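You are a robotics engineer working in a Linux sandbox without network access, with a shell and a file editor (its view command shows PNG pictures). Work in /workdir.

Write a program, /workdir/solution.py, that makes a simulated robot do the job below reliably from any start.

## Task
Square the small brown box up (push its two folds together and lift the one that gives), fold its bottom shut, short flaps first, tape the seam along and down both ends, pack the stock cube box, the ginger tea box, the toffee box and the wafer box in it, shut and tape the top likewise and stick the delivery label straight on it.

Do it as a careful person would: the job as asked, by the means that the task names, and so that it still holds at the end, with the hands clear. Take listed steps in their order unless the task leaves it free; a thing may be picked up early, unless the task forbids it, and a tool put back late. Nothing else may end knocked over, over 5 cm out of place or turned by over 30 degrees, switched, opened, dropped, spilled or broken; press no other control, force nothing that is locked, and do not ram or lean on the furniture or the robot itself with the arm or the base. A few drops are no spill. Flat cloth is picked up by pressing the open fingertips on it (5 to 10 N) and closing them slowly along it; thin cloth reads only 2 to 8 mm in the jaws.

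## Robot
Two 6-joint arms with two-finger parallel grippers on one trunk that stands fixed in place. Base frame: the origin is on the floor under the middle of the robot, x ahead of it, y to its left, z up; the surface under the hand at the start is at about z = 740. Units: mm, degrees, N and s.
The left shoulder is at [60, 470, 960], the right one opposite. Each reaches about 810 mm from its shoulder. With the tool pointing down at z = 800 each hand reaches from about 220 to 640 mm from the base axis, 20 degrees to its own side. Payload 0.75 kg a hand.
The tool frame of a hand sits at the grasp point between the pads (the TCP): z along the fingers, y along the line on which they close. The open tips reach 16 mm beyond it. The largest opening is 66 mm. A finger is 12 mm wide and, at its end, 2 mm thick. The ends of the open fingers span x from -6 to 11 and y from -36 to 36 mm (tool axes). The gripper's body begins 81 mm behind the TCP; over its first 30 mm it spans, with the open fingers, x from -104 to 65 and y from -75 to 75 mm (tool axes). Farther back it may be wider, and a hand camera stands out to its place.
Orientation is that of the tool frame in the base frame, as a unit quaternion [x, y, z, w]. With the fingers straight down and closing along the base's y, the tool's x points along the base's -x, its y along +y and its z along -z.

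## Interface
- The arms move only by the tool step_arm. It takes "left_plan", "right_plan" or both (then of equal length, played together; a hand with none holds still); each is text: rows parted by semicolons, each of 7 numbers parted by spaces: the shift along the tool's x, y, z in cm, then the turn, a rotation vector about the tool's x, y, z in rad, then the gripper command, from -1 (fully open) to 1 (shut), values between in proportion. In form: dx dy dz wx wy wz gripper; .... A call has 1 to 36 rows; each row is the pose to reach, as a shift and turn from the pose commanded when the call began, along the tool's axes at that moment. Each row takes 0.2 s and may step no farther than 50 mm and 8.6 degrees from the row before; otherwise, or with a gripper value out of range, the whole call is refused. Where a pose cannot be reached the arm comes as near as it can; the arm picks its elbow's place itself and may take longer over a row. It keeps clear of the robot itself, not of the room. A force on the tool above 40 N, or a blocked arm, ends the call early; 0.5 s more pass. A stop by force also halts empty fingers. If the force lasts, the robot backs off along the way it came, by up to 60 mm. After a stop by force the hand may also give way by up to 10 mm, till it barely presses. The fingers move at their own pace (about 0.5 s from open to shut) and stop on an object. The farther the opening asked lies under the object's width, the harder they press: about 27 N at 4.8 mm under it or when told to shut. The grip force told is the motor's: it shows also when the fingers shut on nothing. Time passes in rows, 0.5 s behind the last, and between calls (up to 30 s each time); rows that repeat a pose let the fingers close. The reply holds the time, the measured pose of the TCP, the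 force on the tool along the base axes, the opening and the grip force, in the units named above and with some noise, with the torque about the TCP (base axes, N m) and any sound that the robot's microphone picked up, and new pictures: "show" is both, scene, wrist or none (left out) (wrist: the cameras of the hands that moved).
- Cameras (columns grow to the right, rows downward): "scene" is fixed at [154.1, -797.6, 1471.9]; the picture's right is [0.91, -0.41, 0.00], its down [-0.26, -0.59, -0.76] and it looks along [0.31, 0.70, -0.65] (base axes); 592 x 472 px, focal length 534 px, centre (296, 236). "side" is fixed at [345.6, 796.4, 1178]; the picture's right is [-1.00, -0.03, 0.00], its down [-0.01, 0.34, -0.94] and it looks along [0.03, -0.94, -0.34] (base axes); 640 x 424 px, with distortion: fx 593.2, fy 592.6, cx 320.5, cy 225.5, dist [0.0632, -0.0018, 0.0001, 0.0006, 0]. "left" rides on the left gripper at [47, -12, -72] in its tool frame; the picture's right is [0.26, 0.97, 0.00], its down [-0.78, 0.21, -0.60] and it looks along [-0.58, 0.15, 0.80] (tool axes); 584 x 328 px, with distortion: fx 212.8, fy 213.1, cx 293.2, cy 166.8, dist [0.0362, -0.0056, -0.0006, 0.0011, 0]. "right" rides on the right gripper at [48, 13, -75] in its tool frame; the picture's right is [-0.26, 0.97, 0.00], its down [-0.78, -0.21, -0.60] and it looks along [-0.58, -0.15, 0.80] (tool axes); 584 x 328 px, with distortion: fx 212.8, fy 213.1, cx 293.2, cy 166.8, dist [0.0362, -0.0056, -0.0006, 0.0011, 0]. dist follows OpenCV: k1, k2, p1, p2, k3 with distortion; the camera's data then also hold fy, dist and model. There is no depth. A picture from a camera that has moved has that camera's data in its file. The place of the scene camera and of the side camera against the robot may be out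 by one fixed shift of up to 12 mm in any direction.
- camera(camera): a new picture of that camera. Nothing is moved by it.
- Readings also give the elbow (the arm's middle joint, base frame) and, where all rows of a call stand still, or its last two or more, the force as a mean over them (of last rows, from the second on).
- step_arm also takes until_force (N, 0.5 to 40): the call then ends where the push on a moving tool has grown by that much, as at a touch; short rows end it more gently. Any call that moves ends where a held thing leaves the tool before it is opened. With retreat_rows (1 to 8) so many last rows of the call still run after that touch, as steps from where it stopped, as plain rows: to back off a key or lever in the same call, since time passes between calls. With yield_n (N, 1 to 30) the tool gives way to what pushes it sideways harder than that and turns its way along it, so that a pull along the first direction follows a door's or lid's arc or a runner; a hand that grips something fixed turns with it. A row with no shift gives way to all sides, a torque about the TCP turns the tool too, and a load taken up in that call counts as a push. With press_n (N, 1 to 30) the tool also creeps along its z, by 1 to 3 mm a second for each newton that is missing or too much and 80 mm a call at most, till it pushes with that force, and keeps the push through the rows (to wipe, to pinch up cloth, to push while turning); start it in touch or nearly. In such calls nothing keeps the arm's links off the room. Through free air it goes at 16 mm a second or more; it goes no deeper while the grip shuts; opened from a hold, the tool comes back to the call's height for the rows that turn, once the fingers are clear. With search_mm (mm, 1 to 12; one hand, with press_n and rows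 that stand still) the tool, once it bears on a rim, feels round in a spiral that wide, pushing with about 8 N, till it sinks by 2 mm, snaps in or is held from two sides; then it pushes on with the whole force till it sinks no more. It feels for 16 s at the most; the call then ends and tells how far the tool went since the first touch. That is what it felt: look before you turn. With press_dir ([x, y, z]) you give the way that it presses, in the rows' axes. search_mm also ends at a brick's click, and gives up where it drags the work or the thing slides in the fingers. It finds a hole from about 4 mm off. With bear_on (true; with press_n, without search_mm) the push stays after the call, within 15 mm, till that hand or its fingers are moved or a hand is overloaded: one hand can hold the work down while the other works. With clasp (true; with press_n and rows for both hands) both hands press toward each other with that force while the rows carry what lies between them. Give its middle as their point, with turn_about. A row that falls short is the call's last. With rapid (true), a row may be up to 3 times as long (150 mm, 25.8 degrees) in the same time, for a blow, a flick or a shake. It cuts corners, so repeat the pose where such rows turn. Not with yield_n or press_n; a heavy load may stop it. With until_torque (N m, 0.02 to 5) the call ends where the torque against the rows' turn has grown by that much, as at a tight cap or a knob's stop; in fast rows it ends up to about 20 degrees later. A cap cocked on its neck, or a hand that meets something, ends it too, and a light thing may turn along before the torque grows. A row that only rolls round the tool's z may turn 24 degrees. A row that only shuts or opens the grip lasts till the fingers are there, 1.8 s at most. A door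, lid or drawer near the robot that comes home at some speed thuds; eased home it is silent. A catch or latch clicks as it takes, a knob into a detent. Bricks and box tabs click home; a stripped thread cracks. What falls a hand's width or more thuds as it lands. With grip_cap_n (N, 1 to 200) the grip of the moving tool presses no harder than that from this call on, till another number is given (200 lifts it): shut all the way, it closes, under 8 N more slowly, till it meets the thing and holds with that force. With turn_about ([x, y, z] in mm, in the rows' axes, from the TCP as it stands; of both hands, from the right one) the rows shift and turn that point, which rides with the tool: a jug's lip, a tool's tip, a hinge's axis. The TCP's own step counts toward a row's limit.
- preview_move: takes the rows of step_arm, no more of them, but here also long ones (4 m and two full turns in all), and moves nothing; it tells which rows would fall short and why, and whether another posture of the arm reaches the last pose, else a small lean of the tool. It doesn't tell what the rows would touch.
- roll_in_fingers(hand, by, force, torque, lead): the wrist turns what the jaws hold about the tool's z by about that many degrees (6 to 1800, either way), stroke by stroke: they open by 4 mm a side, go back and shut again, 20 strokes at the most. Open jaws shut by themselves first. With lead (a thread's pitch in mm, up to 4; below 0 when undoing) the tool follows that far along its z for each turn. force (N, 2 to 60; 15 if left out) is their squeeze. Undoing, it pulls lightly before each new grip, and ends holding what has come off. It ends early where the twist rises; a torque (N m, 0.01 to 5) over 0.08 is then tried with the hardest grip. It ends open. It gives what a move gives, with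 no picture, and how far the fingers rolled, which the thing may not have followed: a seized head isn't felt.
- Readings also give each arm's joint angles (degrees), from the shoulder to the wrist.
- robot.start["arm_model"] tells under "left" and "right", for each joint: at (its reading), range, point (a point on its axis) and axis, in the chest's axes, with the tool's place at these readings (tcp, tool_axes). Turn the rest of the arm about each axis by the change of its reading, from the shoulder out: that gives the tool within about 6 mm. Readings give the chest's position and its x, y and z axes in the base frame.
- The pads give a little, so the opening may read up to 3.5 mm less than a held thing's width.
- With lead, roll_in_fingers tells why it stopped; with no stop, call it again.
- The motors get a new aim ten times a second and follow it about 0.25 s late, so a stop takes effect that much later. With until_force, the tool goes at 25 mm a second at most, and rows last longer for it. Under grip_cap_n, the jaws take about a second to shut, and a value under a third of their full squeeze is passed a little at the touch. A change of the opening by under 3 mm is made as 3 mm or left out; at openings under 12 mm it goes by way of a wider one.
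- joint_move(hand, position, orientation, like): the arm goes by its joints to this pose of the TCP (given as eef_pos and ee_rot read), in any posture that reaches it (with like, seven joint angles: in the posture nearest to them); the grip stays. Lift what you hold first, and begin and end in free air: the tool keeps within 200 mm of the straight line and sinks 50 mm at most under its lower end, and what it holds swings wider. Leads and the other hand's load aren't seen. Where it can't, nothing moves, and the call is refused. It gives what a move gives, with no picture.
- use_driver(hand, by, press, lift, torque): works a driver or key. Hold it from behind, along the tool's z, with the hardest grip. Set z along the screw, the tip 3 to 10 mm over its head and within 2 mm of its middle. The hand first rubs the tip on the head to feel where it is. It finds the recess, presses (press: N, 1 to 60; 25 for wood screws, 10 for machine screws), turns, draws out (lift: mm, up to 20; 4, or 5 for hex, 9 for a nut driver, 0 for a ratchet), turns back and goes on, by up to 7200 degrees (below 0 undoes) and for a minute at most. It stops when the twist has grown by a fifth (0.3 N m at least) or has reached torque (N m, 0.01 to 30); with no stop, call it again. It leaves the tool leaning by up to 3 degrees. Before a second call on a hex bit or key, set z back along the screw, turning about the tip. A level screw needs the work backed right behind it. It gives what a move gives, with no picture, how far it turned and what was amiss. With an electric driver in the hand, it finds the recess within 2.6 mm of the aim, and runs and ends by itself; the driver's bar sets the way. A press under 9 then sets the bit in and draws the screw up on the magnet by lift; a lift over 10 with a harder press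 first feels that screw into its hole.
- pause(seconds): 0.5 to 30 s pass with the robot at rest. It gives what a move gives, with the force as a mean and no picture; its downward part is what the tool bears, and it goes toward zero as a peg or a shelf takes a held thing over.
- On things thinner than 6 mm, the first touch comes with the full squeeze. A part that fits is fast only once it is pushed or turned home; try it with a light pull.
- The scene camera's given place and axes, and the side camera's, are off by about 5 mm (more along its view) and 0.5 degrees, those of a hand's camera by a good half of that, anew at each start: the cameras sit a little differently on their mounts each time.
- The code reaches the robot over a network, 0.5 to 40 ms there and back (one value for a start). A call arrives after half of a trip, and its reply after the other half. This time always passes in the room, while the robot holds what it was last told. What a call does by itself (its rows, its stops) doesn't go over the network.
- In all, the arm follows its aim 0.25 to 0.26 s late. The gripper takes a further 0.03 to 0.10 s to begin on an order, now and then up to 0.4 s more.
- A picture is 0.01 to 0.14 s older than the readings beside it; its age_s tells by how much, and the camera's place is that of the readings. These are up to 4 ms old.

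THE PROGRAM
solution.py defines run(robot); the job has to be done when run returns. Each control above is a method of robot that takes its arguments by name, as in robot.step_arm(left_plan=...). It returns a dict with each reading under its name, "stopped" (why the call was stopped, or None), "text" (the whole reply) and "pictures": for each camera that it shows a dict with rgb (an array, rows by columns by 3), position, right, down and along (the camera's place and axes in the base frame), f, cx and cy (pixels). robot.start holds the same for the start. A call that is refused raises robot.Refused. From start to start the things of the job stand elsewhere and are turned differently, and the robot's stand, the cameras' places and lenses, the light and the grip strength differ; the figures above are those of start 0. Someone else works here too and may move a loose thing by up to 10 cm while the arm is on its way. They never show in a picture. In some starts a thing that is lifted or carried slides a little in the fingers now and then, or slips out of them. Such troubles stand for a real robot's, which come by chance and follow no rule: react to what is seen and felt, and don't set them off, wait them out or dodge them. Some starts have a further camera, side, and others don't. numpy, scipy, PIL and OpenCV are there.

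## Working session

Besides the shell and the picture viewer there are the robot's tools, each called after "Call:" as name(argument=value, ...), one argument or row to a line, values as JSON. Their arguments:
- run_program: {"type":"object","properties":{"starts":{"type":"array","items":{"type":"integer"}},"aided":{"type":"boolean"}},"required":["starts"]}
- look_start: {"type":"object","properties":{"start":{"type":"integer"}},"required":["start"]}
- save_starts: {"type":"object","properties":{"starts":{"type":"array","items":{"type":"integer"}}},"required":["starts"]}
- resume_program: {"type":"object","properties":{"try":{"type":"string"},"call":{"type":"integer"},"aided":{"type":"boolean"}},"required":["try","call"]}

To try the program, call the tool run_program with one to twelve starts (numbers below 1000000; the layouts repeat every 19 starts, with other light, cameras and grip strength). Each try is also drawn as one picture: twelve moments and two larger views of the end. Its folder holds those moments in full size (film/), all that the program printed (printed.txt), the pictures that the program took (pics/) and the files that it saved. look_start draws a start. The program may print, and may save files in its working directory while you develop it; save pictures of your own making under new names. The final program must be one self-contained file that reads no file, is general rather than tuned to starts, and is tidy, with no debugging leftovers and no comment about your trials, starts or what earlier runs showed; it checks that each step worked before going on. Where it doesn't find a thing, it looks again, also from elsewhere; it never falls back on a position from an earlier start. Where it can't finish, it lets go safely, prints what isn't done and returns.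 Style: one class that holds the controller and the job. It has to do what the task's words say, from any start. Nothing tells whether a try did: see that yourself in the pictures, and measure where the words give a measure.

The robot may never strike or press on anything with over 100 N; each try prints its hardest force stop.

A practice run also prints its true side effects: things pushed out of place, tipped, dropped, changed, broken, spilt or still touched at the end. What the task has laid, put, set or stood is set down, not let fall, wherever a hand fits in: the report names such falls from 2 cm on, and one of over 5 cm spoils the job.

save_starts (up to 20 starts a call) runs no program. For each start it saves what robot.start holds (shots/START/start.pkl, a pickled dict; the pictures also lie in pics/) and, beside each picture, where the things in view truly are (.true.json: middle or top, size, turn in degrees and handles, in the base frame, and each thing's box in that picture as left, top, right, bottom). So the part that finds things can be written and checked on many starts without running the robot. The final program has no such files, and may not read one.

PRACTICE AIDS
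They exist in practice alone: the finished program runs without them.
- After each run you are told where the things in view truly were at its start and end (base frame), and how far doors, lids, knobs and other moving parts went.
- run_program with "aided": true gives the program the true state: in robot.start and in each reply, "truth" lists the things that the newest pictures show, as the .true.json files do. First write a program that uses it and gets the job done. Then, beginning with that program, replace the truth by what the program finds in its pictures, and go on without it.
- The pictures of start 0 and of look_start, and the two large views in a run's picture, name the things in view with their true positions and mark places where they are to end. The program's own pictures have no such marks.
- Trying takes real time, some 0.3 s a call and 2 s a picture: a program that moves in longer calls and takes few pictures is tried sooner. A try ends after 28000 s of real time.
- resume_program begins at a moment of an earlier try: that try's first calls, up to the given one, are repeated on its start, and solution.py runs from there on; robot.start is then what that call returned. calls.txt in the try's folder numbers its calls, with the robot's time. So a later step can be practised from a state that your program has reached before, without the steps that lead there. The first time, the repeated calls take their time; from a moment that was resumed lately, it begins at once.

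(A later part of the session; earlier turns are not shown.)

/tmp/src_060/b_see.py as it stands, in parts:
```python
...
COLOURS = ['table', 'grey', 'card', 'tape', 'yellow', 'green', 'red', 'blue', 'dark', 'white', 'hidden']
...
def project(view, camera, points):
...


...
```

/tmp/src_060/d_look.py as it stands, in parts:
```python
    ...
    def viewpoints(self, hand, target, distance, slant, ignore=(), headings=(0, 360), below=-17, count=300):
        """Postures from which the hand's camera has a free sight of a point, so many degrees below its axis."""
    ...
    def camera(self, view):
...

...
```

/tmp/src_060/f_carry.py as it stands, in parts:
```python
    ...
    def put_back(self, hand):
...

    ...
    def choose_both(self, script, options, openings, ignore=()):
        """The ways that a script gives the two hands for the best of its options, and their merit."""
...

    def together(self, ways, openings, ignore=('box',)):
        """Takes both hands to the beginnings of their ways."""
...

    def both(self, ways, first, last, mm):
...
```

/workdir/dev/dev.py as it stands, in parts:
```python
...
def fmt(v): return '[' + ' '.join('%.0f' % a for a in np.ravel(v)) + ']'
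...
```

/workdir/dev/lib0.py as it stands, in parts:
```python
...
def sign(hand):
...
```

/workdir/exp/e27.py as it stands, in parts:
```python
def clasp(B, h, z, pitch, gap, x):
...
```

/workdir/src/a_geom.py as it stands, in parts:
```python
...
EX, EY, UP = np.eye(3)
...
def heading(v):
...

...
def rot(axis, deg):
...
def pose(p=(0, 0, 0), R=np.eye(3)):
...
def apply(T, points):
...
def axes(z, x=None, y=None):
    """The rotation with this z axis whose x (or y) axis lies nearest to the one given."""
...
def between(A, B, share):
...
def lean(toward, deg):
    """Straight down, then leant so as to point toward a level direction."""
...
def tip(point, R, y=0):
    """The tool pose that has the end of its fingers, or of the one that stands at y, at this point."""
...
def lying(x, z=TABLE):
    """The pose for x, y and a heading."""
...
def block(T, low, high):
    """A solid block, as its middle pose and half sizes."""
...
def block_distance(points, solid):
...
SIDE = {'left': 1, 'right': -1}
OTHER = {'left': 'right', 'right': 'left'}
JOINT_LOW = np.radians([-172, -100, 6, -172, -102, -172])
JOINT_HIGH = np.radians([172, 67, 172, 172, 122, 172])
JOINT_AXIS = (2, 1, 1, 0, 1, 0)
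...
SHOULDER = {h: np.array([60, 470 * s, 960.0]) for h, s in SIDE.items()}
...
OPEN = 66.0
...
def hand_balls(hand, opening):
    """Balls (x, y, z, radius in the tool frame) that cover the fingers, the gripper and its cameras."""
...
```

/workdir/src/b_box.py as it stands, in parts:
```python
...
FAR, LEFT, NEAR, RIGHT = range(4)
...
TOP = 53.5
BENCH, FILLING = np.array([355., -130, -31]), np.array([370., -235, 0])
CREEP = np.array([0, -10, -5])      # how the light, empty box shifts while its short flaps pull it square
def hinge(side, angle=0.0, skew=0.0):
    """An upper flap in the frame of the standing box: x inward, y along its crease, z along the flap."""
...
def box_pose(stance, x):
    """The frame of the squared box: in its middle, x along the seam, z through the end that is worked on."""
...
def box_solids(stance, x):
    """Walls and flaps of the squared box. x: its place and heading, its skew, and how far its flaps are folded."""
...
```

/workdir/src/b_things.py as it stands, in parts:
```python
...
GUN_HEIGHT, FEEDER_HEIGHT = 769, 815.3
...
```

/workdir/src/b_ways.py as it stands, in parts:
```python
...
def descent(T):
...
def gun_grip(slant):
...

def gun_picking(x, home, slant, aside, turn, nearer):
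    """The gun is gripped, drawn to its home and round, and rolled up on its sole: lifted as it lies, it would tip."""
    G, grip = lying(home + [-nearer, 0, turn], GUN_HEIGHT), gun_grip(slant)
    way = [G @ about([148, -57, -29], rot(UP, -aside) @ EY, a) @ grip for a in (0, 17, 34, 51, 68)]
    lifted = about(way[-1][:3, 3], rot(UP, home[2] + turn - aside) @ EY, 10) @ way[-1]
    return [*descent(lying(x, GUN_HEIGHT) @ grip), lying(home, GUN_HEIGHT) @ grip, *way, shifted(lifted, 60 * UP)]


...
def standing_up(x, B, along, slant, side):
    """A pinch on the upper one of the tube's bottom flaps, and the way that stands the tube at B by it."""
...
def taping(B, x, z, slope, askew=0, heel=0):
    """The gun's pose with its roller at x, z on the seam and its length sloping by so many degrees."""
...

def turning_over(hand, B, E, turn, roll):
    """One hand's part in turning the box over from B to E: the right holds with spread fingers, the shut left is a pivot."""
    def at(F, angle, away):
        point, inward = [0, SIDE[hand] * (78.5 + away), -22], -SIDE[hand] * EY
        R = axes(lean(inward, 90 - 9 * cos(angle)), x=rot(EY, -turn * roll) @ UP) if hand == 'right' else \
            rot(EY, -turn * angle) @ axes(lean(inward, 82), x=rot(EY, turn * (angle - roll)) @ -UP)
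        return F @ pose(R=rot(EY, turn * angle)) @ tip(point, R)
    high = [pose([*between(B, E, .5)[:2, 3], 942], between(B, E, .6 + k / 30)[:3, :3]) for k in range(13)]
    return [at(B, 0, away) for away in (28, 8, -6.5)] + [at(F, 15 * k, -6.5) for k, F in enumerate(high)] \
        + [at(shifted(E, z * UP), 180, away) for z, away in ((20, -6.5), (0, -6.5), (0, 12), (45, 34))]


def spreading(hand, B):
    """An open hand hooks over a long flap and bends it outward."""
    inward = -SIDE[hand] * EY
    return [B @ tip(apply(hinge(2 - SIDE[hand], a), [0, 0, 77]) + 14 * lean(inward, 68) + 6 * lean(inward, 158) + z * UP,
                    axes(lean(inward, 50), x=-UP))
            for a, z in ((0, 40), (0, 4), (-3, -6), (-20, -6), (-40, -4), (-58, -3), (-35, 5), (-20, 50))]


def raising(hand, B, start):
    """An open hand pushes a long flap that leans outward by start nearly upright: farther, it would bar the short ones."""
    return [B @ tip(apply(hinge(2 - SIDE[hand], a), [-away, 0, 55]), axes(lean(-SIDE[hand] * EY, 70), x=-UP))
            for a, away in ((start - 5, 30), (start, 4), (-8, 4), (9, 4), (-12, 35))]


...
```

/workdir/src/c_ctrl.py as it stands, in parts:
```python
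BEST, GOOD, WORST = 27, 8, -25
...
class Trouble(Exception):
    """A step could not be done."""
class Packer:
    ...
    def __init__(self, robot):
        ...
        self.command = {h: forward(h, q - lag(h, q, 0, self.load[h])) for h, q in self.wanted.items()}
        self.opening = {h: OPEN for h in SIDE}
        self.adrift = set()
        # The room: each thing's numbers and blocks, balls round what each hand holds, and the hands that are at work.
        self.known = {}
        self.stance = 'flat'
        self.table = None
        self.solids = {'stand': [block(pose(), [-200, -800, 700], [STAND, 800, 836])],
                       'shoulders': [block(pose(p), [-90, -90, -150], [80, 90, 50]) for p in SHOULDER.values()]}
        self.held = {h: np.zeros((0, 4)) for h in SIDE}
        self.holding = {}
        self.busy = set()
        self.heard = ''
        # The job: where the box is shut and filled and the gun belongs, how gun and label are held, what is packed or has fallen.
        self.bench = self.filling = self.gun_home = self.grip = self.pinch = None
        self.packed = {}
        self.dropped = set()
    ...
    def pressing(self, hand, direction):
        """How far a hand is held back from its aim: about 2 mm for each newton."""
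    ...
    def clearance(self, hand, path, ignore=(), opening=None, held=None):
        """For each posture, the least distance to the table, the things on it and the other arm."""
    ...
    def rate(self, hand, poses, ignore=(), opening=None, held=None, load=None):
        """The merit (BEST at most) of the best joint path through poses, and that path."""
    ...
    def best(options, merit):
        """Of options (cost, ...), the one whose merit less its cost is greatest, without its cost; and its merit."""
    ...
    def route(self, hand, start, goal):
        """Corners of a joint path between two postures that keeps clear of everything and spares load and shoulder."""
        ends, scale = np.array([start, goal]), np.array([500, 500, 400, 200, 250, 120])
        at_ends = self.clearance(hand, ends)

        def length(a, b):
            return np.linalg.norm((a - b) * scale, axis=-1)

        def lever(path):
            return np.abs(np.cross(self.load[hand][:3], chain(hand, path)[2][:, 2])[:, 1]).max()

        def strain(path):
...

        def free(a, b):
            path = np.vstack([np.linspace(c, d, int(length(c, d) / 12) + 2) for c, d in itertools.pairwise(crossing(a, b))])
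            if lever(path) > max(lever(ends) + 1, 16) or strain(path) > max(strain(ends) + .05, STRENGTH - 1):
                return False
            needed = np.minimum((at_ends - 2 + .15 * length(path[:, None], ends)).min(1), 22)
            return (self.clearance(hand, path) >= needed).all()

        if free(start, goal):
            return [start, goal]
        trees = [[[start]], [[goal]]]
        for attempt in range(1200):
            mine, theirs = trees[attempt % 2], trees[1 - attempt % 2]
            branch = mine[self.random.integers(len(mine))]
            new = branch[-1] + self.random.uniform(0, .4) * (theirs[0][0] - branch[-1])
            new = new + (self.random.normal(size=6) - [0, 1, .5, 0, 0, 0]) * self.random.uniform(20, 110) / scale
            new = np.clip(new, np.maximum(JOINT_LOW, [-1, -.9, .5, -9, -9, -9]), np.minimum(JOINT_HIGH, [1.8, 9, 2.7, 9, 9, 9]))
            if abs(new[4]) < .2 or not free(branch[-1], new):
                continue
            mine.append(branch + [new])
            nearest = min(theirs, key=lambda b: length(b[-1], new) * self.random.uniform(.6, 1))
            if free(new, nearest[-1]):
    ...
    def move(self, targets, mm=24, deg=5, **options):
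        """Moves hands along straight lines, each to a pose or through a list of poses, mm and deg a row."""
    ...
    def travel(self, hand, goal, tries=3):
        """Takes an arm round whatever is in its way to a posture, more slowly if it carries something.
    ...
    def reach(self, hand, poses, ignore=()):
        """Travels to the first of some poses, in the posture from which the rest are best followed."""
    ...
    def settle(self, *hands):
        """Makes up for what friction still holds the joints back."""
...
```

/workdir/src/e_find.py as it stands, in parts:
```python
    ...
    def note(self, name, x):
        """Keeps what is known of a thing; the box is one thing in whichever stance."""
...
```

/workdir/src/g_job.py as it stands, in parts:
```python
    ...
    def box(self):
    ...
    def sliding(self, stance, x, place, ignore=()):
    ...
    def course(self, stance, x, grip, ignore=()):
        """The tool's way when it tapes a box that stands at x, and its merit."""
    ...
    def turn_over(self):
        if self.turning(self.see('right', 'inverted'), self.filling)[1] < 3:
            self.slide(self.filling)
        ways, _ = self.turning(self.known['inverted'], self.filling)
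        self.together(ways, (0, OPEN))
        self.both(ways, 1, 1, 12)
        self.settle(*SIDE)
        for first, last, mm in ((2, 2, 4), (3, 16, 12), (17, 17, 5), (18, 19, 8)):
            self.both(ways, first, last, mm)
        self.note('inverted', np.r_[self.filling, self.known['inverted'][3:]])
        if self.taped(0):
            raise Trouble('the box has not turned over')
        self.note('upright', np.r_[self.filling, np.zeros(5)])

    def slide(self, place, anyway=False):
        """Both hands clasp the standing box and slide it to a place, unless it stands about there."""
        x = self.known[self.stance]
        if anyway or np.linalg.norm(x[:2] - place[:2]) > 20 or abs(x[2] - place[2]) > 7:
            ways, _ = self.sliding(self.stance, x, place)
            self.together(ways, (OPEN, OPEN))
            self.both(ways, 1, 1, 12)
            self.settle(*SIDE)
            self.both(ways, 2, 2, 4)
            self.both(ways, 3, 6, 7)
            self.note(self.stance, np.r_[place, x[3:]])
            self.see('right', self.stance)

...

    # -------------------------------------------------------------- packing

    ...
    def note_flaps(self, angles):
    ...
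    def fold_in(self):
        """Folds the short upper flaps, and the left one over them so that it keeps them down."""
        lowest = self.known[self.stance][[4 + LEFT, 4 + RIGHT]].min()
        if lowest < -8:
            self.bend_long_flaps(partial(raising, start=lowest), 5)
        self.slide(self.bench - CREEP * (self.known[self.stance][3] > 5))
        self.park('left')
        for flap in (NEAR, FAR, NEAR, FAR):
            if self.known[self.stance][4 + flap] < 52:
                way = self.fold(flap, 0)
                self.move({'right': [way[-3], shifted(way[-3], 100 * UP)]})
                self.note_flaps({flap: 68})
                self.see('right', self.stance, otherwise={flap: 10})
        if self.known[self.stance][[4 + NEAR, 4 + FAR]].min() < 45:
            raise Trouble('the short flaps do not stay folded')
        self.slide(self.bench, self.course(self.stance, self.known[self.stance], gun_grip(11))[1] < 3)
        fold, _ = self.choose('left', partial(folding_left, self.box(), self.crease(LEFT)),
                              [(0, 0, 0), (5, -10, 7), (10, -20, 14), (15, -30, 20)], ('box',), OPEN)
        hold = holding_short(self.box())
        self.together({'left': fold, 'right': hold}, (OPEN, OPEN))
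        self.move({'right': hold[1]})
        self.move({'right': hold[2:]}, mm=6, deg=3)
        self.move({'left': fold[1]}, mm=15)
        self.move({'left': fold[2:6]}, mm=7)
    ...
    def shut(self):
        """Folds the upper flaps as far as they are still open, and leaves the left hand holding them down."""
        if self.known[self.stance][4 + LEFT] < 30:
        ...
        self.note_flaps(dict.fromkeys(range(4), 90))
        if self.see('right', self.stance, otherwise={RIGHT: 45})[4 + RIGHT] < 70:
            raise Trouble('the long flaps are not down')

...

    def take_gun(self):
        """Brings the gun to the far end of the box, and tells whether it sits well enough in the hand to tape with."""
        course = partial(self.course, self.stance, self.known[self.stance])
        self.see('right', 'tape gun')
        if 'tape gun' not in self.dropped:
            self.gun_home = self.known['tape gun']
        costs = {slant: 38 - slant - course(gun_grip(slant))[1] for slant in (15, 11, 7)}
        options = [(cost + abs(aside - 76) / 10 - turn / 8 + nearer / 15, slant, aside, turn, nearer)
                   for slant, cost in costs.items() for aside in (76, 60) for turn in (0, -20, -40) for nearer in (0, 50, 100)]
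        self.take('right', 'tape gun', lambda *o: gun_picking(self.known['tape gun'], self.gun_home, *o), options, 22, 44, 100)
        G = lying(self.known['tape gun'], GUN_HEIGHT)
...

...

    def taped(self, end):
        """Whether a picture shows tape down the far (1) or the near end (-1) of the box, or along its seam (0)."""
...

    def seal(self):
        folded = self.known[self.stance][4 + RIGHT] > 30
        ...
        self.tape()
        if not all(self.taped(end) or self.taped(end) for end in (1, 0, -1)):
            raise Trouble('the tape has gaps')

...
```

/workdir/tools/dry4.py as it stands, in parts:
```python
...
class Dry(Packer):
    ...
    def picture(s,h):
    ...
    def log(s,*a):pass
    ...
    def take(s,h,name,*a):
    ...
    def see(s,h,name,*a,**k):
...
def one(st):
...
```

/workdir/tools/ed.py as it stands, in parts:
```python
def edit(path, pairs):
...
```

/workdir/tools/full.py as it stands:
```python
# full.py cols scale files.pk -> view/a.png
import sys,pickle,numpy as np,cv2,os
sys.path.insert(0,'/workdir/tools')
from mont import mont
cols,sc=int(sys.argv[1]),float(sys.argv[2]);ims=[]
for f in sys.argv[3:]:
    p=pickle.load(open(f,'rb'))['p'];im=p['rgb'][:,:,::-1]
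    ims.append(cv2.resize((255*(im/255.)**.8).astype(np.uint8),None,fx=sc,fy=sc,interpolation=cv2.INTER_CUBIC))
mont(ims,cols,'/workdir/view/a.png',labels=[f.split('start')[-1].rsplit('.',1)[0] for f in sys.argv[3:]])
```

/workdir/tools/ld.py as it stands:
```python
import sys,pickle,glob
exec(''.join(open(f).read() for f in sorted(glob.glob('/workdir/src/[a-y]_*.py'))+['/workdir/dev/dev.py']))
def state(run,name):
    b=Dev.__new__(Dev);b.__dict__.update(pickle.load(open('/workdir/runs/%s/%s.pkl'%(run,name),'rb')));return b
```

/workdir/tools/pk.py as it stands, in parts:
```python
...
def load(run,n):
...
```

View /workdir/view/a.png

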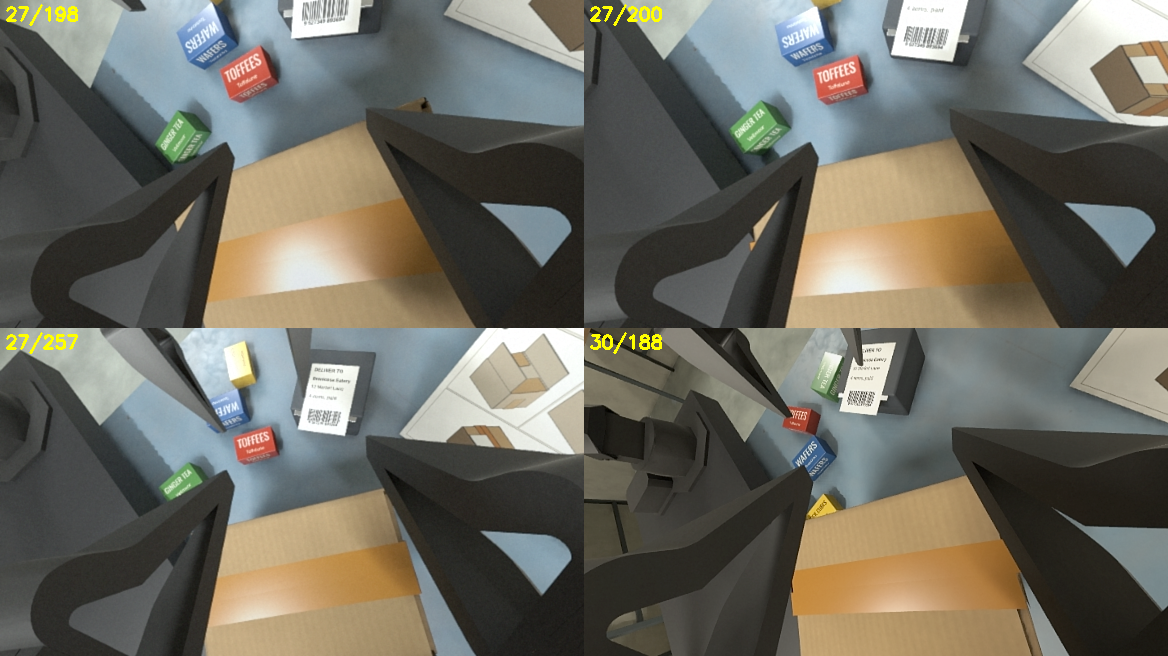

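```bash
cd /workdir && ./lg 075_start27 522 556 xxx | cut -c1-250
```

```text
522 fold_in/slide:1561 L [354 -120 832] e[3 5 -6] F[-3 16 2] w65.6 R [346 -307 838] e[1 -6 -3] F[-4 -12 1] w65.6 small [380 -141 792] y-3 t90 stock [329 -174 762] y178 t0 ginge [427 -265 767] y0 t0 toffe [325 -256 763] y-3 t0 wafer [426 -184 766] y1 
523 fold_in/slide:1562 L [400 -9 899] e[0 0 0] F[-1 0 -3] w65.6 R [260 -216 900] e[-1 -1 -1] F[0 -1 -2] w65.6 small [430 -86 792] y-33 t90 stock [369 -89 762] y147 t0 ginge [407 -217 767] y-30 t0 toffe [324 -157 763] y-34 t0 wafer [448 -147 766] y-30
524 see/travel:1172 R [195 -220 1018] e[0 -1 1] F[0 -2 -3] w65.6
fit 525 see/fit:1178 [ 389.9 -145.9 -33.2 -1.1 1.6 -5.9 0.6 -3.5] hits [109] of [113] doubt 0.3
SAW upright [390 -146 -33 -1 2 -6 1 -3] error [2 4 0]
526 park/travel:983 L [301 451 1090] e[1 1 0] F[3 -1 2] w65.6
527 park/travel:983 L [301 451 1090] e[1 1 0] F[3 -1 2] w65.6
528 reach/travel:992 R [284 -75 964] e[0 -1 2] F[-4 -4 -1]
529 fold_in/fold:1612 R [285 -74 930] e[0 0 4] F[1 0 2]
530 fold_in/fold:1613 R [334 -104 834] e[4 -1 5] F[5 0 5] ltf 120 small [427 -83 792] y-33 t90 stock [367 -86 762] y147 t0 ginge [405 -214 767] y-30 t0 toffe [321 -154 763] y-34 t0 wafer [446 -144 766] y-30 t0
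531 shut/fold_in:1629 R [341 -111 955] e[0 -1 -2] F[-1 0 -3] ltf 60 stock [365 -86 762] y147 t0
532 see/travel:1172 R [231 -255 1081] e[-1 -1 1] F[2 3 3]
fit 533 see/fit:1178 [ 384.1 -143.8 -33. -0.8 1.1 -5. 67.4 -5.1] hits [108] of [123] doubt 0.3
SAW upright [384 -144 -33 -1 1 -5 67 -5] error [0 4 0]
534 reach/travel:992 R [491 -212 963] e[-1 -1 1] F[-3 -4 -1]
535 fold_in/fold:1612 R [493 -212 929] e[1 -1 4] F[1 2 2]
536 fold_in/fold:1613 R [447 -180 834] e[0 3 5] F[-4 -2 4] rtf 120 small [432 -86 792] y-33 t90 stock [371 -89 762] y147 t0 ginge [410 -218 767] y-30 t0 toffe [326 -158 763] y-34 t0 wafer [451 -147 766] y-30 t0
537 shut/fold_in:1629 R [435 -174 957] e[-1 1 1] F[0 -1 -3] rtf 61
538 see/travel:1172 R [227 -313 1118] e[0 0 3] F[2 2 2]
fit 539 see/fit:1178 [ 392.1 -145.3 -32.7 -0.7 68. -5.8 67.2 -8.8] hits [108] of [115] doubt 0.4
SAW upright [392 -145 -33 -1 68 -6 67 -9] error [1 5 0]
540 reach/travel:992 L [410 -6 866] e[0 1 2] F[-5 5 0] w65.6
541 reach/travel:992 R [273 -216 867] e[-1 1 1] F[0 0 2]
542 fold_in/slide:1559 L [398 -27 841] e[1 1 3] F[-5 4 2] w65.6 R [288 -197 843] e[-1 -1 2] F[-2 -2 2]
543 slide/settle:1560 L [398 -28 840] e[2 -1 2] F[-5 5 1] w65.6 R [288 -196 840] e[0 0 -1] F[-3 -2 2]
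544 fold_in/slide:1561 L [399 -34 839] e[9 3 1] F[-2 11 1] w65.6 R [292 -189 836] e[-3 -3 -5] F[-7 -10 2] small [435 -83 792] y-34 t90 stock [374 -85 762] y147 t0 ginge [412 -214 767] y-31 t0 toffe [328 -153 763] y-34 t0 wafer [454 -144 766] y-30 t0
545 fold_in/slide:1562 L [375 7 896] e[0 0 -2] F[-2 0 -3] w65.6 R [233 -198 903] e[-3 1 1] F[0 0 -3] small [429 -82 792] y-31 t90 stock [368 -87 762] y149 t0 ginge [412 -214 767] y-28 t0 toffe [325 -157 763] y-32 t0 wafer [450 -142 766] y-28 t0
TROUBLE 545 shut and tape the top Trouble('the right arm has no free way') ['seal:1791', 'shut:1656', 'fold_in:1634', 'slide:1564', 'see:1982', 'see:1172', 'travel:966', 'route:875']
MARK T546 call 546
547 park/travel:983 L [300 450 1091] e[0 0 1] F[2 -1 2] w65.6
TROUBLE 547 let go Trouble('the right arm has no free way') ['let_go:1876', 'park:983', 'travel:966', 'route:875']
MARK T548 call 548
549 park/travel:983 L [300 450 1091] e[0 0 1] F[2 -1 2] w65.6
550 park/travel:983 R [300 -450 1091] e[0 0 1] F[0 0 -3]
551 see/travel:1172 R [248 -298 1059] e[0 0 0] F[0 0 2]
fit 552 see/fit:1178 [ 390.7 -142.5 -30.5 -0.3 68. -5.5 66.9 -9.5] hits [95] of [114] doubt 0.4
SAW upright [391 -143 -30 0 68 -5 67 -9] error [1 5 1]
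TROUBLE 552 shut and tape the top Trouble('the left hand cannot get at its work') ['seal:1791', 'shut:1656', 'fold_in:1623', 'bend_long_flaps:1568', 'together:1376', 'reach:989']
MARK T553 call 553
554 park/travel:983 L [300 450 1091] e[0 0 1] F[3 -1 2] w65.6
555 park/travel:983 R [298 -450 1090] e[-2 0 0] F[0 1 -4]
556 see/travel:1172 R [206 -308 1085] e[1 0 2] F[2 1 2]
```

```bash
cd /workdir && ./lg 075_start7 96 124 'fit|travel|MARK' | cut -c1-170; grep -h "SAW upright" runs/075_start7/log.txt | tr '\n' ';' | cut -c1-1100
```

```text
SAW inverted [426 -166 -32 5 2 5 68 1] error [2 6 1]
99 fold_in/fold:1612 R [535 -235 1001] e[1 -2 1] F[1 1 1]
100 fold_in/fold:1613 R [490 -199 907] e[-1 2 5] F[0 2 6] fbf -2 ftf 2 lbf 127 small [466 -104 870] y147 t90
101 shut/fold_in:1629 R [479 -192 1027] e[-1 1 -3] F[-6 -4 -2] lbf 64 small [463 -105 866] y147 t90
SAW inverted [417 -159 -32 2 68 3 68 1] error [-1 8 1]
106 fold_in/slide:1559 L [419 -39 844] e[-1 2 -2] F[-7 6 3] w65.3 R [312 -213 847] e[-2 -2 -2] F[-2 -2 3]
107 slide/settle:1560 L [419 -43 845] e[-1 -1 -1] F[-6 6 2] w65.3 R [315 -209 850] e[1 3 2] F[-3 -3 1]
108 fold_in/slide:1561 L [417 -50 844] e[4 2 -2] F[-5 9 2] w65.3 R [319 -203 846] e[-1 -2 -2] F[-5 -6 2] small [465 -101 866] y148 t90
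109 fold_in/slide:1562 L [367 9 899] e[-2 0 -7] F[0 0 -2] w65.3 R [240 -205 907] e[0 0 -2] F[2 0 -3] small [459 -106 866] y149 t90
SAW inverted [416 -161 -31 4 68 3 68 2] error [1 9 0]
TROUBLE 111 shut and tape its bottom Trouble('the left hand cannot get at its work') ['seal:1791', 'shut:1656', 'fold_in:1638', 'together:1376', 'reach:989']
SAW inverted [413 -162 -30 3 68 3 68 2] error [-2 7 1]
119 fold_in/slide:1559 L [412 -43 843] e[0 2 -3] F[-6 6 1] w65.3 R [309 -219 847] e[-2 -1 -1] F[-2 -2 1]
120 slide/settle:1560 L [412 -44 844] e[0 0 -2] F[-7 6 2] w65.3 R [311 -216 849] e[-1 2 0] F[-3 -1 2]
121 fold_in/slide:1561 L [408 -52 844] e[2 3 -2] F[-4 10 1] w65.3 R [317 -208 846] e[-1 -1 -3] F[-4 -6 2] small [460 -103 866] y149 t90
122 fold_in/slide:1562 L [368 8 902] e[0 -1 -4] F[4 -5 -2] w65.3 R [239 -205 906] e[-1 0 -3] F[2 0 -3]
SAW inverted [416 -161 -31 4 68 4 68 3] error [1 7 0]
SAW upright [373 -231 3 -0 1 1 2 1] error [0 9 -0];SAW upright [372 -228 3 -0 2 -24 2 -26] error [0 11 -0];SAW upright [372 -229 2 -0 5 -18 3 -24] error [1 6 -1];SAW upright [369 -228 3 0 2 -15 2 -24] error [-2 7 -0];SAW upright [374 -228 3 0 4 -20 2 -25] error [2 7 -0];SAW upright [371 -223 3 -0 2 -15 2 -19] error [-1 9 -0];SAW upright [371 -219 2 -1 2 -1 2 3] error [0 11 -1];SAW upright [371 -132 -30 -1 3 -3 2 -2] error [1 7 0];SAW upright [367 -130 -29 -0 2 -7 68 -1] error [1 7 1];SAW upright [368 -131 -29 -2 68 -9 68 -7] error [-2 8 1];SAW upright [361 -120 -30 -1 85 41 85 -8] error [-2 7 -0];SAW upright [361 -120 -30 -1 90 91 90 93] error [-2 6 -0];SAW upright [361 -122 -29 0 90 92 90 92] error [-2 4 1];
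```

```bash
cd /workdir && ./lg 075_start7 76 96 'fit|travel|MARK' | cut -c1-170; for r in runs/07[45]* runs/063*; do grep -m1 "SAW inverted" $r/log.txt | cut -c14-34; done | tr '\n' ' '
```

```text
76 stand_up:1533 R [307 -172 981] e[2 5 18] F[3 1 27] w3.3 bbf -5 lw 84 small [422 -68 900] y153 t87
77 stand_up/jaws:1534 R [304 -177 961] e[0 1 -3] F[0 0 1] w49.8 g0 bbf -1 lw 81 small [478 -110 866] y150 t90
78 stand_up:1535 R [322 -185 1035] e[-1 1 -6] F[0 1 -3] w49.8
SAW inverted [430 -164 -28 10 2 4 0 0] error [0 7 2]
SAW inverted [431 -163 -29 9 1 5 1 0] error [1 7 1]
85 fold_in/slide:1559 L [426 -44 843] e[-1 2 -3] F[-7 6 1] w65.3 R [330 -221 846] e[-1 -1 -3] F[-2 -2 2]
86 slide/settle:1560 L [428 -46 846] e[1 0 0] F[-7 5 1] w65.3 R [330 -220 847] e[-1 0 -2] F[-1 -2 1]
87 fold_in/slide:1561 L [424 -55 845] e[3 1 -1] F[-7 7 3] w65.3 R [335 -211 846] e[-2 -1 -3] F[-4 -4 2] lw 80 small [481 -108 866] y151 t90
88 fold_in/slide:1562 L [356 20 902] e[0 1 -4] F[4 -4 -2] w65.3 R [247 -205 907] e[-1 -1 -2] F[0 0 -1]
SAW inverted [432 -160 -29 12 2 4 0 0] error [1 8 0]
93 fold_in/fold:1612 R [324 -96 999] e[1 -1 -1] F[1 1 1]
94 fold_in/fold:1613 R [365 -130 904] e[1 -1 1] F[1 0 4] lw 87 rbf 124 small [469 -109 866] y147 t90
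95 shut/fold_in:1629 R [374 -140 1027] e[0 -1 -3] F[0 0 -2] rbf 62
[354 -116 -29 10 1 1  [352 -121 -29 9 1 -0  [430 -164 -28 10 2 4  [362 -126 -17 9 2 4 - [368 -127 -17 13 -2 1 [361 -121 -21 11 1 1  [360 -127 -17 9 1 -0  [393 -122 -21 11 -1 0 [357 -123 -17 10 2 5  
```

```bash
cd /workdir && ./lg 075_start7 70 76 'fit|travel|MARK' | cut -c1-170; for r in runs/07[5]* runs/063*; do echo -n "${r#runs/} "; grep -E "^[0-9]+ stand_up/(move|jaws)" $r/log.txt | sed -n '2,3p' | sed -E 's/.*\| R //' | cut -c1-60 | tr '\n' ' '; echo; done; python3 tools/full.py 2 1 runs/075_start7/07[0-3].pk
```

```text
73 stand_up:1529 R [242 -255 892] e[-2 -1 -2] F[0 1 2]
74 stand_up/jaws:1530 R [244 -257 896] e[0 -2 2] F[-4 -2 13] w7.6 g22 bbf -5 lw 75
75 stand_up:1533 R [296 -186 1022] e[-1 0 -2] F[-2 -2 -2] w2.6 bbf -1 lw 96 small [363 -65 909] y174 t82
76 stand_up:1533 R [307 -172 981] e[2 5 18] F[3 1 27] w3.3 bbf -5 lw 84 small [422 -68 900] y153 t87
075_start17 
075_start27 [358 -265 901] e[2 -1 5] F[-4 -6 15] w3.5 g31 | bbf -10 [314 -189 1021] e[-0 1 -3] F[-3 -4 -4] w2.6 | bbf -1 lw 81 | 
075_start30 [238 -175 894] e[-0 -2 -1] F[-1 2 0] w2.6 g33 | bbf -10 lw 6 [304 -176 1017] e[-0 1 -5] F[3 4 0] w2.3 | bbf -2 lw 85 | sm 
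075_start7 [244 -257 896] e[-0 -2 2] F[-4 -2 13] w7.6 g22 | bbf -5 lw 7 [296 -186 1022] e[-1 -0 -2] F[-2 -2 -2] w2.6 | bbf -1 lw 96  
063_start13 [261 -251 894] e[0 -1 -1] F[0 -2 2] w3.1 g28 | bbf -10 lw 62 [322 -189 1020] e[0 -0 -2] F[-2 -4 -2] w2.5 | bbf -2 lw 82 | 
063_start17 [281 -141 894] e[-0 -2 -1] F[-0 -1 2] w2.9 g34 | bbf -10 lw  [324 -191 998] e[0 -1 -1] F[0 0 1] w2.5 | bbf -2 lw 76 | sma 
063_start21 [132 -249 898] e[1 1 1] F[-2 1 0] w0.0 g26 | [132 -250 898] e[2 0 1] F[-2 1 0] w65.9 g0 | 
063_start25 
063_start27 [353 -264 895] e[1 -2 -0] F[-0 -3 3] w2.9 g31 | bbf -10 lw 6 [326 -196 1022] e[-0 -0 -2] F[-4 -4 -3] w2.6 | bbf -1 lw 80  
063_start30 [245 -149 898] e[1 -1 4] F[-1 1 2] w3.3 g33 | bbf -11 lw 73  [332 -191 1017] e[1 1 -4] F[5 4 -0] w2.3 | bbf -2 lw 82 | sm 
063_start35 [306 -273 901] e[2 -1 4] F[-2 -5 16] w4.3 g25 | bbf -9 | sma [355 -199 1022] e[0 -0 -3] F[-4 -3 -3] w2.5 | bbf -1 lw 80 | 
063_start7 [248 -255 897] e[1 -2 1] F[-2 -2 14] w7.3 g23 | bbf -5 lw 76 [319 -195 1022] e[-0 -0 -2] F[-4 -4 -2] w2.6 | bbf -1 lw 81  Traceback (most recent call last):
  File "/workdir/tools/full.py", line 7, in <module>
    p=pickle.load(open(f,'rb'))['p'];im=p['rgb'][:,:,::-1]
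                  ~~~~^^^^^^^^
FileNotFoundError: [Errno 2] No such file or directory: 'runs/075_start7/07[0-3].pk'
```

View /workdir/view/a.png

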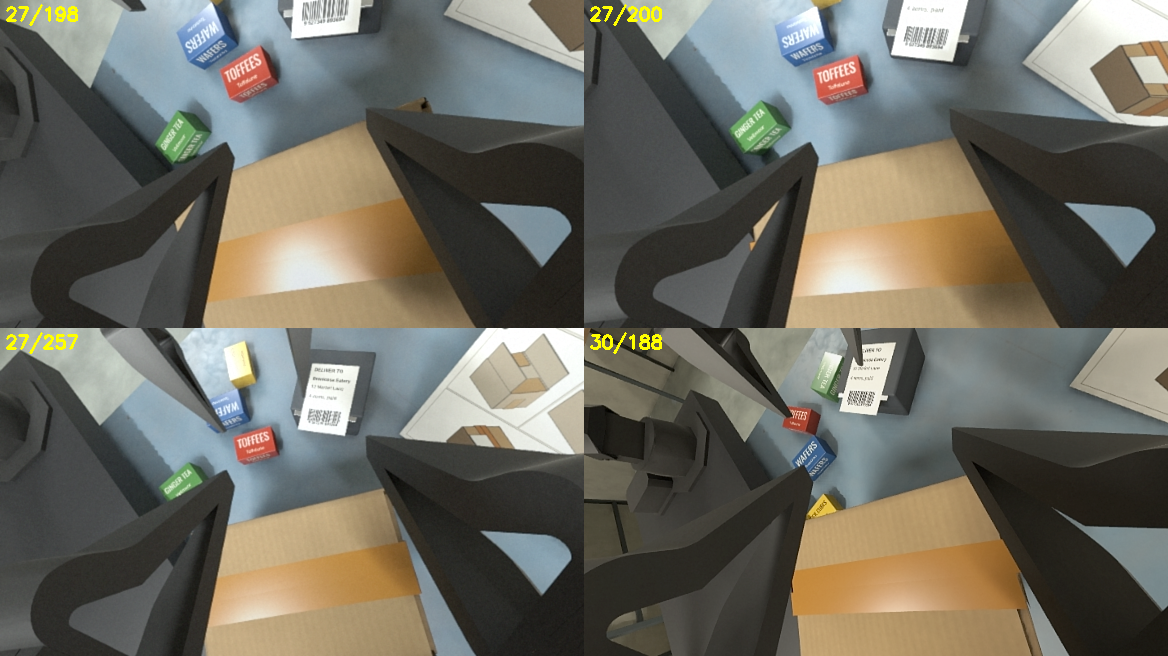

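```bash
cd /workdir && ./lg 075_start7 66 77 'xxx' | cut -c1-200; sed -n '73,80p' runs/075_start7/calls.txt | cut -c1-150; ./lg 063_start7 50 75 xxx | grep stand_up | cut -c1-170
```

```text
66 square:1515 R [351 -319 971] e[-1 0 -3] F[1 -1 -2]
67 see/travel:1172 R [285 -327 1056] e[-1 0 -2] F[3 1 1]
fit 68 see/fit:1178 [ 335.7 -218.3 9.8 16.5 -0. 0. 0.1 -0.6] hits [105] of [108] doubt 0.8
SAW tube [336 -218 10 17 0 0 0 -1] error [0 10 0]
MARK 2 call 69
70 park/travel:983 L [300 450 1090] e[0 0 0] F[3 -1 2] rw 76
71 reach/travel:992 R [170 -248 942] e[0 0 -1] F[0 1 2]
72 reach/travel:992 R [181 -249 912] e[-2 -1 -2] F[0 1 2]
73 stand_up:1529 R [242 -255 892] e[-2 -1 -2] F[0 1 2]
74 stand_up/jaws:1530 R [244 -257 896] e[0 -2 2] F[-4 -2 13] w7.6 g22 bbf -5 lw 75
75 stand_up:1533 R [296 -186 1022] e[-1 0 -2] F[-2 -2 -2] w2.6 bbf -1 lw 96 small [363 -65 909] y174 t82
76 stand_up:1533 R [307 -172 981] e[2 5 18] F[3 1 27] w3.3 bbf -5 lw 84 small [422 -68 900] y153 t87
77 stand_up/jaws:1534 R [304 -177 961] e[0 1 -3] F[0 0 1] w49.8 g0 bbf -1 lw 81 small [478 -110 866] y150 t90
73 202.6 s step_arm
74 203.9 s step_arm
75 211.7 s step_arm
76 214.3 s step_arm
77 215.6 s step_arm
78 216.9 s step_arm
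79 220.2 s step_arm
80 220.3 s camera
70 stand_up:1463 R [246 -253 894] e[0 0 -1] F[0 2 2]
71 stand_up/jaws:1464 R [248 -255 897] e[1 -2 1] F[-2 -2 14] w7.3 g23 bbf -5 lw 76
72 stand_up:1467 R [319 -195 1022] e[0 0 -2] F[-4 -4 -2] w2.6 bbf -1 lw 81 small [368 -65 909] y171 t83
73 stand_up:1467 R [326 -191 965] e[0 0 1] F[0 0 6] w2.6 bbf 0 small [390 -57 867] y162 t90
74 stand_up/jaws:1468 R [325 -190 961] e[-1 0 -2] F[-1 -1 1] w49.5 g0
75 stand_up:1469 R [345 -197 1037] e[0 0 -4] F[-3 -2 -2] w49.5
```

```bash
cd /workdir && python3 - <<'EOF'
import pickle,re
exec(open('tools/dry4.py').read().split("def one(")[0])
x=np.r_[400,-200,0,13,0,0,0,0]
S=box_solids('tube',x); S=[s for k,s in enumerate(S) if k not in (6,7)]
B=hand_balls('right',20)
for side in (1,-1):
  for along in (-25,-12,0,12,25):
    out=[]
    for slant in (-30,-15,0,15,22,30,37):
        way=standing_up(x,box_pose('inverted',BENCH),along,slant,side)
        c=apply(way[1],B[:,:3]); out.append(min((block_distance(c,s)-B[:,3]).min() for s in S))
    print(side,along,fmt(out))
for r in ['075_start7','075_start27','075_start30','063_start7','063_start35','063_start17']:
    b=Dry(7); b.__dict__.update(pickle.load(open('runs/%s/m2.pkl'%r,'rb')))
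    x=b.known['tube']
    options = [(abs(along) / 5 + abs(abs(slant) - 20) / 8, along, slant, side) for along in (0, -25, 25) for slant in (-30, -15, 0, 15, 22, 30, 37) for side in (1, -1)]
    f=lambda *o:b.rate('right',standing_up(x,box_pose('inverted',b.bench-CREEP),*o),('box',),50)[0]
    print(r,fmt(x[:4]),[(o[1:],round(f(*o[1:]))) for o in sorted(options,key=lambda o:o[0]-f(*o[1:]))[:5]])
EOF
```

```text
1 -25 [26 45 59 57 45 34 23]
1 -12 [26 43 69 46 34 22 12]
1 0 [18 41 63 36 24 11 2]
1 12 [12 41 54 28 15 1 -9]
1 25 [8 43 45 21 10 -2 -8]
-1 -25 [17 32 53 43 26 9 -3]
-1 -12 [19 38 61 41 27 13 6]
-1 0 [25 45 69 42 30 19 15]
-1 12 [33 53 68 44 35 28 21]
-1 25 [43 64 56 42 34 24 15]
075_start7 [336 -218 10 17] [((0, -15, -1), 24), ((0, 0, 1), 25), ((0, -15, 1), 23), ((0, -30, -1), 20), ((-25, -15, -1), 24)]
075_start27 [444 -220 17 13] [((0, -15, -1), 25), ((0, -15, 1), 25), ((0, -30, 1), 25), ((0, -30, -1), 25), ((0, 37, -1), 22)]
075_start30 [334 -175 -9 15] [((0, 15, 1), 25), ((0, -15, 1), 25), ((0, -15, -1), 25), ((0, 15, -1), 24), ((0, 0, 1), 26)]
063_start7 [338 -219 10 15] [((0, -15, -1), 25), ((0, -15, 1), 24), ((0, 0, 1), 25), ((0, -30, -1), 21), ((-25, -15, -1), 25)]
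063_start35 [396 -251 8 11] [((0, -15, 1), 25), ((0, -30, -1), 25), ((0, -30, 1), 25), ((0, -15, -1), 21), ((-25, -15, 1), 25)]
063_start17 [379 -151 -19 14] [((0, 15, 1), 26), ((0, 15, -1), 25), ((0, 22, 1), 24), ((0, 0, 1), 26), ((0, -15, 1), 24)]
```

```bash
cd /workdir && python3 - <<'EOF'
import pickle,numpy as np
d=pickle.load(open('runs/075_start7/m2.pkl','rb'))
print({k:np.round(v[:3]).tolist() for k,v in d['known'].items()}, d['bench'])
for n in (68,80):
    p=pickle.load(open('runs/075_start7/%03d.pk'%n,'rb'))
    print([(t['name'][:6],t['centre'],t['yaw']) for t in p['truth'] if not t['name'].startswith('small')])
EOF
ls runs/075_start7/film
```

```text
{'flat': [332.0, -223.0, -80.0], 'tape gun': [511.0, -468.0, 21.0], 'feeder': [594.0, 141.0, -23.0], 'leaflet': [728.0, -259.0, -8.0], 'stock cube box': [327.0, 63.0, 88.0], 'ginger tea box': [298.0, 263.0, 74.0], 'toffee box': [445.0, 68.0, 141.0], 'wafer box': [452.0, 222.0, 22.0], 'tube': [336.0, -218.0, 10.0]} [ 355. -130.  -31.]
[('stock ', [333.0, 52.0, 755.0], -91.0), ('ginger', [304.0, 259.0, 760.0], 74.0), ('toffee', [448.0, 64.0, 756.0], -40.0), ('wafer ', [456.0, 219.0, 759.0], 21.0), ('delive', [598.0, 136.0, 815.0], -113.0)]
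[('stock ', [333.0, 52.0, 755.0], -91.0), ('ginger', [304.0, 259.0, 760.0], 74.0), ('toffee', [448.0, 64.0, 756.0], -40.0), ('wafer ', [456.0, 219.0, 759.0], 21.0), ('delive', [598.0, 136.0, 815.0], -113.0)]
00_0s.png
01_50s.png
02_98s.png
03_157s.png
04_244s.png
05_333s.png
06_470s.png
07_667s.png
08_918s.png
09_1082s.png
10_1272s.png
11_1412s.png
```

```bash
cd /workdir && cat tools/ed.py && python3 - <<'EOF'
exec(open('tools/ed.py').read())
edit('src/a_geom.py',[("[-172, -100, 6, -172, -102, -172]","[-172, -100, 6, -172, -102, -175]"),("[172, 67, 172, 172, 122, 172]","[172, 67, 172, 172, 122, 175]")])
edit('src/c_ctrl.py',[("""'shoulders': [block(pose(p), [-90, -90, -150], [80, 90, 50]) for p in SHOULDER.values()]}""",
"""'shoulders': [block(pose(p), [-90, -90, -150], [ahead, 90, top])
                                     for p in SHOULDER.values() for ahead, top in ((80, 50), (108, -70))]}"""),
("""        def free(a, b):
""","""        def free(a, b):
"""),
("needed = np.minimum((at_ends - 2 + .15 * length(path[:, None], ends)).min(1), 22)","needed = np.minimum((at_ends - 2 + margin / 150 * length(path[:, None], ends)).min(1), margin)"),
("at_ends = self.clearance(hand, ends)","at_ends, margin = self.clearance(hand, ends), 22"),
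("""            mine, theirs = trees[attempt % 2], trees[1 - attempt % 2]
""","""            mine, theirs, margin = trees[attempt % 2], trees[1 - attempt % 2], min(22, 28 - attempt / 70)
"""),("range(1200)","range(1600)")])
edit('src/b_ways.py',[('''def gun_picking(x, home, slant, aside, turn, nearer):
    """The gun is gripped, drawn to its home and round, and rolled up on its sole: lifted as it lies, it would tip."""
    G, grip = lying(home + [-nearer, 0, turn], GUN_HEIGHT), gun_grip(slant)''','''def gun_drawing(x, place, turn):
    grip = gun_grip(0) @ pose(R=rot(UP, turn))
    return [*descent(lying(x, GUN_HEIGHT) @ grip), lying(place, GUN_HEIGHT) @ grip]


def gun_picking(x, slant, aside, turn, nearer):
    """The gun is gripped, drawn nearer and round, and rolled up on its sole: lifted as it lies, it would tip."""
    G, grip = lying(x + [-nearer, 0, turn], GUN_HEIGHT), gun_grip(slant)'''),
("lying(home, GUN_HEIGHT) @ grip, *way","lying(x, GUN_HEIGHT) @ grip, *way"),
('''def turning_over(''','''def pushing(B, far, z, slant, side):
    """The open right hand pushes the box along its seam, away from the robot or, if far is below 0, toward it."""
    way = np.sign(far) * EX
    return [B @ tip(-(113.5 + away) * way + (z + up) * UP, axes(lean(way, slant), y=side * EY))
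            for away, up in ((40, 60), (12, 0), (-abs(far), 0), (20 - abs(far), 10), (45 - abs(far), 70))]


def turning_over('''),
('''def spreading(hand, B):''','''def spreading(hand, B, along):'''),
("apply(hinge(2 - SIDE[hand], a), [0, 0, 77]) + 14","apply(hinge(2 - SIDE[hand], a), [0, 0, 77]) + along * EX + 14"),
('''def raising(hand, B, start):''','''def raising(hand, B, along, start):'''),
('''    return [B @ tip(apply(hinge(2 - SIDE[hand], a), [-away, 0, 55]), axes(lean(-SIDE[hand] * EY, 70), x=-UP))
''','''    R = axes(lean(-SIDE[hand] * EY, 70 - abs(along) / 2), x=-UP)
    return [B @ tip(apply(hinge(2 - SIDE[hand], a), [-away, 0, 55]) + along * EX, R)
''')])
between('src/g_job.py','    def slide(self, place','    # -------------------------------------------------------------- packing','''    def clasp(self, place):
        ways, merit = self.sliding(self.stance, self.known[self.stance], place)
        if merit > WORST:
            self.together(ways, (OPEN, OPEN))
            self.both(ways, 1, 1, 12)
            self.settle(*SIDE)
            self.both(ways, 2, 2, 4)
            self.both(ways, 3, 6, 7)
            self.note(self.stance, np.r_[place, self.known[self.stance][3:]])
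        return merit > WORST

    def push(self, far):
        x, options = self.known[self.stance], [(abs(slant - 45) / 5, slant, side) for slant in (30, 45, 60) for side in (1, -1)]
        script = partial(pushing, self.box(), far, 25 if self.stance == 'upright' else -10)
        option, merit = self.best(options, lambda *o: min(self.rate('right', script(*o), ('box',), OPEN)[0],
                                                          self.rate('right', script(*o)[:2], (), OPEN)[0] + 4))
        if merit > 0:
            self.opening['right'] = OPEN
            self.reach('right', script(*option), ('box',))
            self.move({'right': script(*option)[1:]}, mm=7)
            self.note(self.stance, np.r_[apply(lying(x), far * EX)[:2], x[2:]])
        return merit > 0

    def slide(self, place, within=18):
        """Brings the standing box to a place. Clasped, it can be turned and moved sideways; lengthwise it has to be pushed."""
        for _ in range(3):
            x = self.known[self.stance]
            ahead, aside = (place - x[:3])[:2] @ lying(x)[:2, :2]
            askew = abs(aside) > within or abs(x[2] - place[2]) > within / 2.5
            if not (abs(ahead) > (35 if askew else within) and self.push(ahead) or askew and self.clasp(place)):
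                return
            self.see('right', self.stance)

    def bend_long_flaps(self, script, rest):
        ways, _ = self.choose_both(lambda hand, along: script(hand, self.box(), along), [(0, 0), (8, -25), (16, -50)], (OPEN, OPEN))
        self.together(ways, (OPEN, OPEN))
        self.both(ways, 1, 99, 7)
        self.note_flaps({LEFT: rest, RIGHT: rest})
        self.see('right', 'upright')

''')
edit('src/g_job.py',[("if lowest < -8:","if lowest < -12:"),
("self.slide(self.bench, self.course(self.stance, self.known[self.stance], gun_grip(11))[1] < 3)","self.slide(self.bench, 18 if self.course(self.stance, self.known[self.stance], gun_grip(11))[1] > 3 else 9)"),
('''    def take_gun(self):''','''    def find_gun(self):
        """Finds the gun, and draws it over the table if it has fallen or lies where it cannot be taken for taping."""
        def merit(x):
            return self.rate('right', descent(lying(x, GUN_HEIGHT) @ gun_grip(15)), ('tape gun', 'table'), 44)[0]
        x = self.see('right', 'tape gun')
        if 'tape gun' not in self.dropped:
            shifts = [(12 + (ahead + turn) / 8, x + [ahead, 0, turn]) for ahead in (0, 20, 32) for turn in (0, 10, 18)]
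            (self.gun_home,), _ = self.best([(0, x)] + shifts, merit)
        if np.abs(x - self.gun_home).max() > 9:
            self.take('right', 'tape gun', lambda turn: gun_drawing(self.known['tape gun'], self.gun_home, turn),
                      [(0, 180), (3, 0)], 22, 44, 100)
            self.move({'right': self.holding['right'][1][3]}, mm=6, deg=3)
            self.known['tape gun'] = self.gun_home
            self.put_back('right')
        self.dropped.discard('tape gun')

    def take_gun(self):'''),
('''        self.see('right', 'tape gun')
        if 'tape gun' not in self.dropped:
            self.gun_home = self.known['tape gun']
        costs''','''        self.find_gun()
        costs'''),
("gun_picking(self.known['tape gun'], self.gun_home, *o)","gun_picking(self.known['tape gun'], *o)"),
("if self.taped(0):","if self.taped(0, looks=1):"),
("if not all(self.taped(end) or self.taped(end) for end in (1, 0, -1)):","if not all(self.taped(end) for end in (1, 0, -1)):"),
('''        if self.see('right', self.stance, otherwise={RIGHT: 45})[4 + RIGHT] < 70:''','''        if self.pressing('left', -UP) < 20 or all(self.see('right', self.stance, otherwise={RIGHT: angle})[4 + RIGHT] < 70
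                                                  for angle in (45, 90)):''')])
between('src/g_job.py','    def taped(self, end','    def seal(self)','''    def taped(self, end, looks=3):
        """Whether there is tape down the far (1) or the near end (-1), or along the seam (0). In one look, glare may hide it."""
        B = self.box()
        points = np.linspace([113.5 * end, 0, 43], [113.5 * end, 0, 21], 6) if end else np.linspace([-95, 0, TOP], [95, 0, TOP], 20)
        places = self.viewpoints('right', apply(B, points.mean(0)), (180, 280), (30, 55) if end else (10, 45), ('box',),
                                 heading(-end * B[:3, 0]) + np.array([-35, 35]) if end else (0, 360), 22, 1000)
        if not len(places):
            raise Trouble('the tape is not to be seen')
        self.opening['right'], seen, found, tried = OPEN, False, False, []
        for _ in range(looks):
            fresh = [q for q in places if all(np.abs(q - p)[:3].max() > .2 for p in tried)] or places
            tried.append(min(fresh, key=lambda q: np.abs(q - self.wanted['right']).sum()))
            self.travel('right', tried[-1])
            view = self.picture('right')
            pixels = np.array([project(view, self.camera(view), apply(B, points + y * EY)) for y in (-7, 7, -52, 52)]).T[::-1]
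            hue = map_coordinates(cv2.blur(view['layers'][0] - view['layers'][1], (3, 3)), pixels, order=1)
            light = np.log(map_coordinates(view['layers'][2], pixels, order=1) + .02)
            visible = map_coordinates(view['colours'] != COLOURS.index('hidden'), pixels, order=0).all(1)
            browner, brighter = (shade[:, :2].min(1) - shade[:, 2:].max(1) for shade in (hue, light))
            self.log('HUE', end, fmt(100 * browner[visible]), fmt(100 * brighter[visible]))
            seen, found = seen | visible, found | visible & ((browner > .12) | (brighter > .1))
            if found.sum() > .8 * max(seen.sum(), len(points) / 2):
                return True
        return False

''')
EOF
python3 - <<'EOF'
import pickle,glob
for r in ['075_start7','059_start1','054_start5']:
  print(r,[(f[-6:-3],p['where'][-24:]) for f in sorted(glob.glob('/workdir/runs/%s/*.pk'%r)) for p in [pickle.load(open(f,'rb'))] if 'label' in p['where']])
EOF
(timeout 560 python3 tools/dry4.py > /tmp/dry4.txt 2>&1 &)
```

```text
def edit(path, pairs):
    s = open(path).read()
    for a, b in pairs:
        assert s.count(a) == 1, (path, a[:60], s.count(a))
        s = s.replace(a, b)
    open(path, 'w').write(s)
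def between(path, first, last, new):
    s = open(path).read(); i = s.index(first); j = s.index(last, i) if last else len(s)
    open(path, 'w').write(s[:i] + new + s[j:])
075_start7 [('468', 'el/peel/see/picture:1173'), ('474', 'label/peel/picture:1824'), ('476', 'label/see/picture:1173'), ('490', 'label/see/picture:1173')]
059_start1 [('420', 'label/see/picture:1076'), ('422', 'label/see/picture:1076'), ('442', 'label/see/picture:1076')]
054_start5 [('404', 'label/see/picture:1048'), ('406', 'label/see/picture:1048'), ('427', 'label/see/picture:1048')]
```

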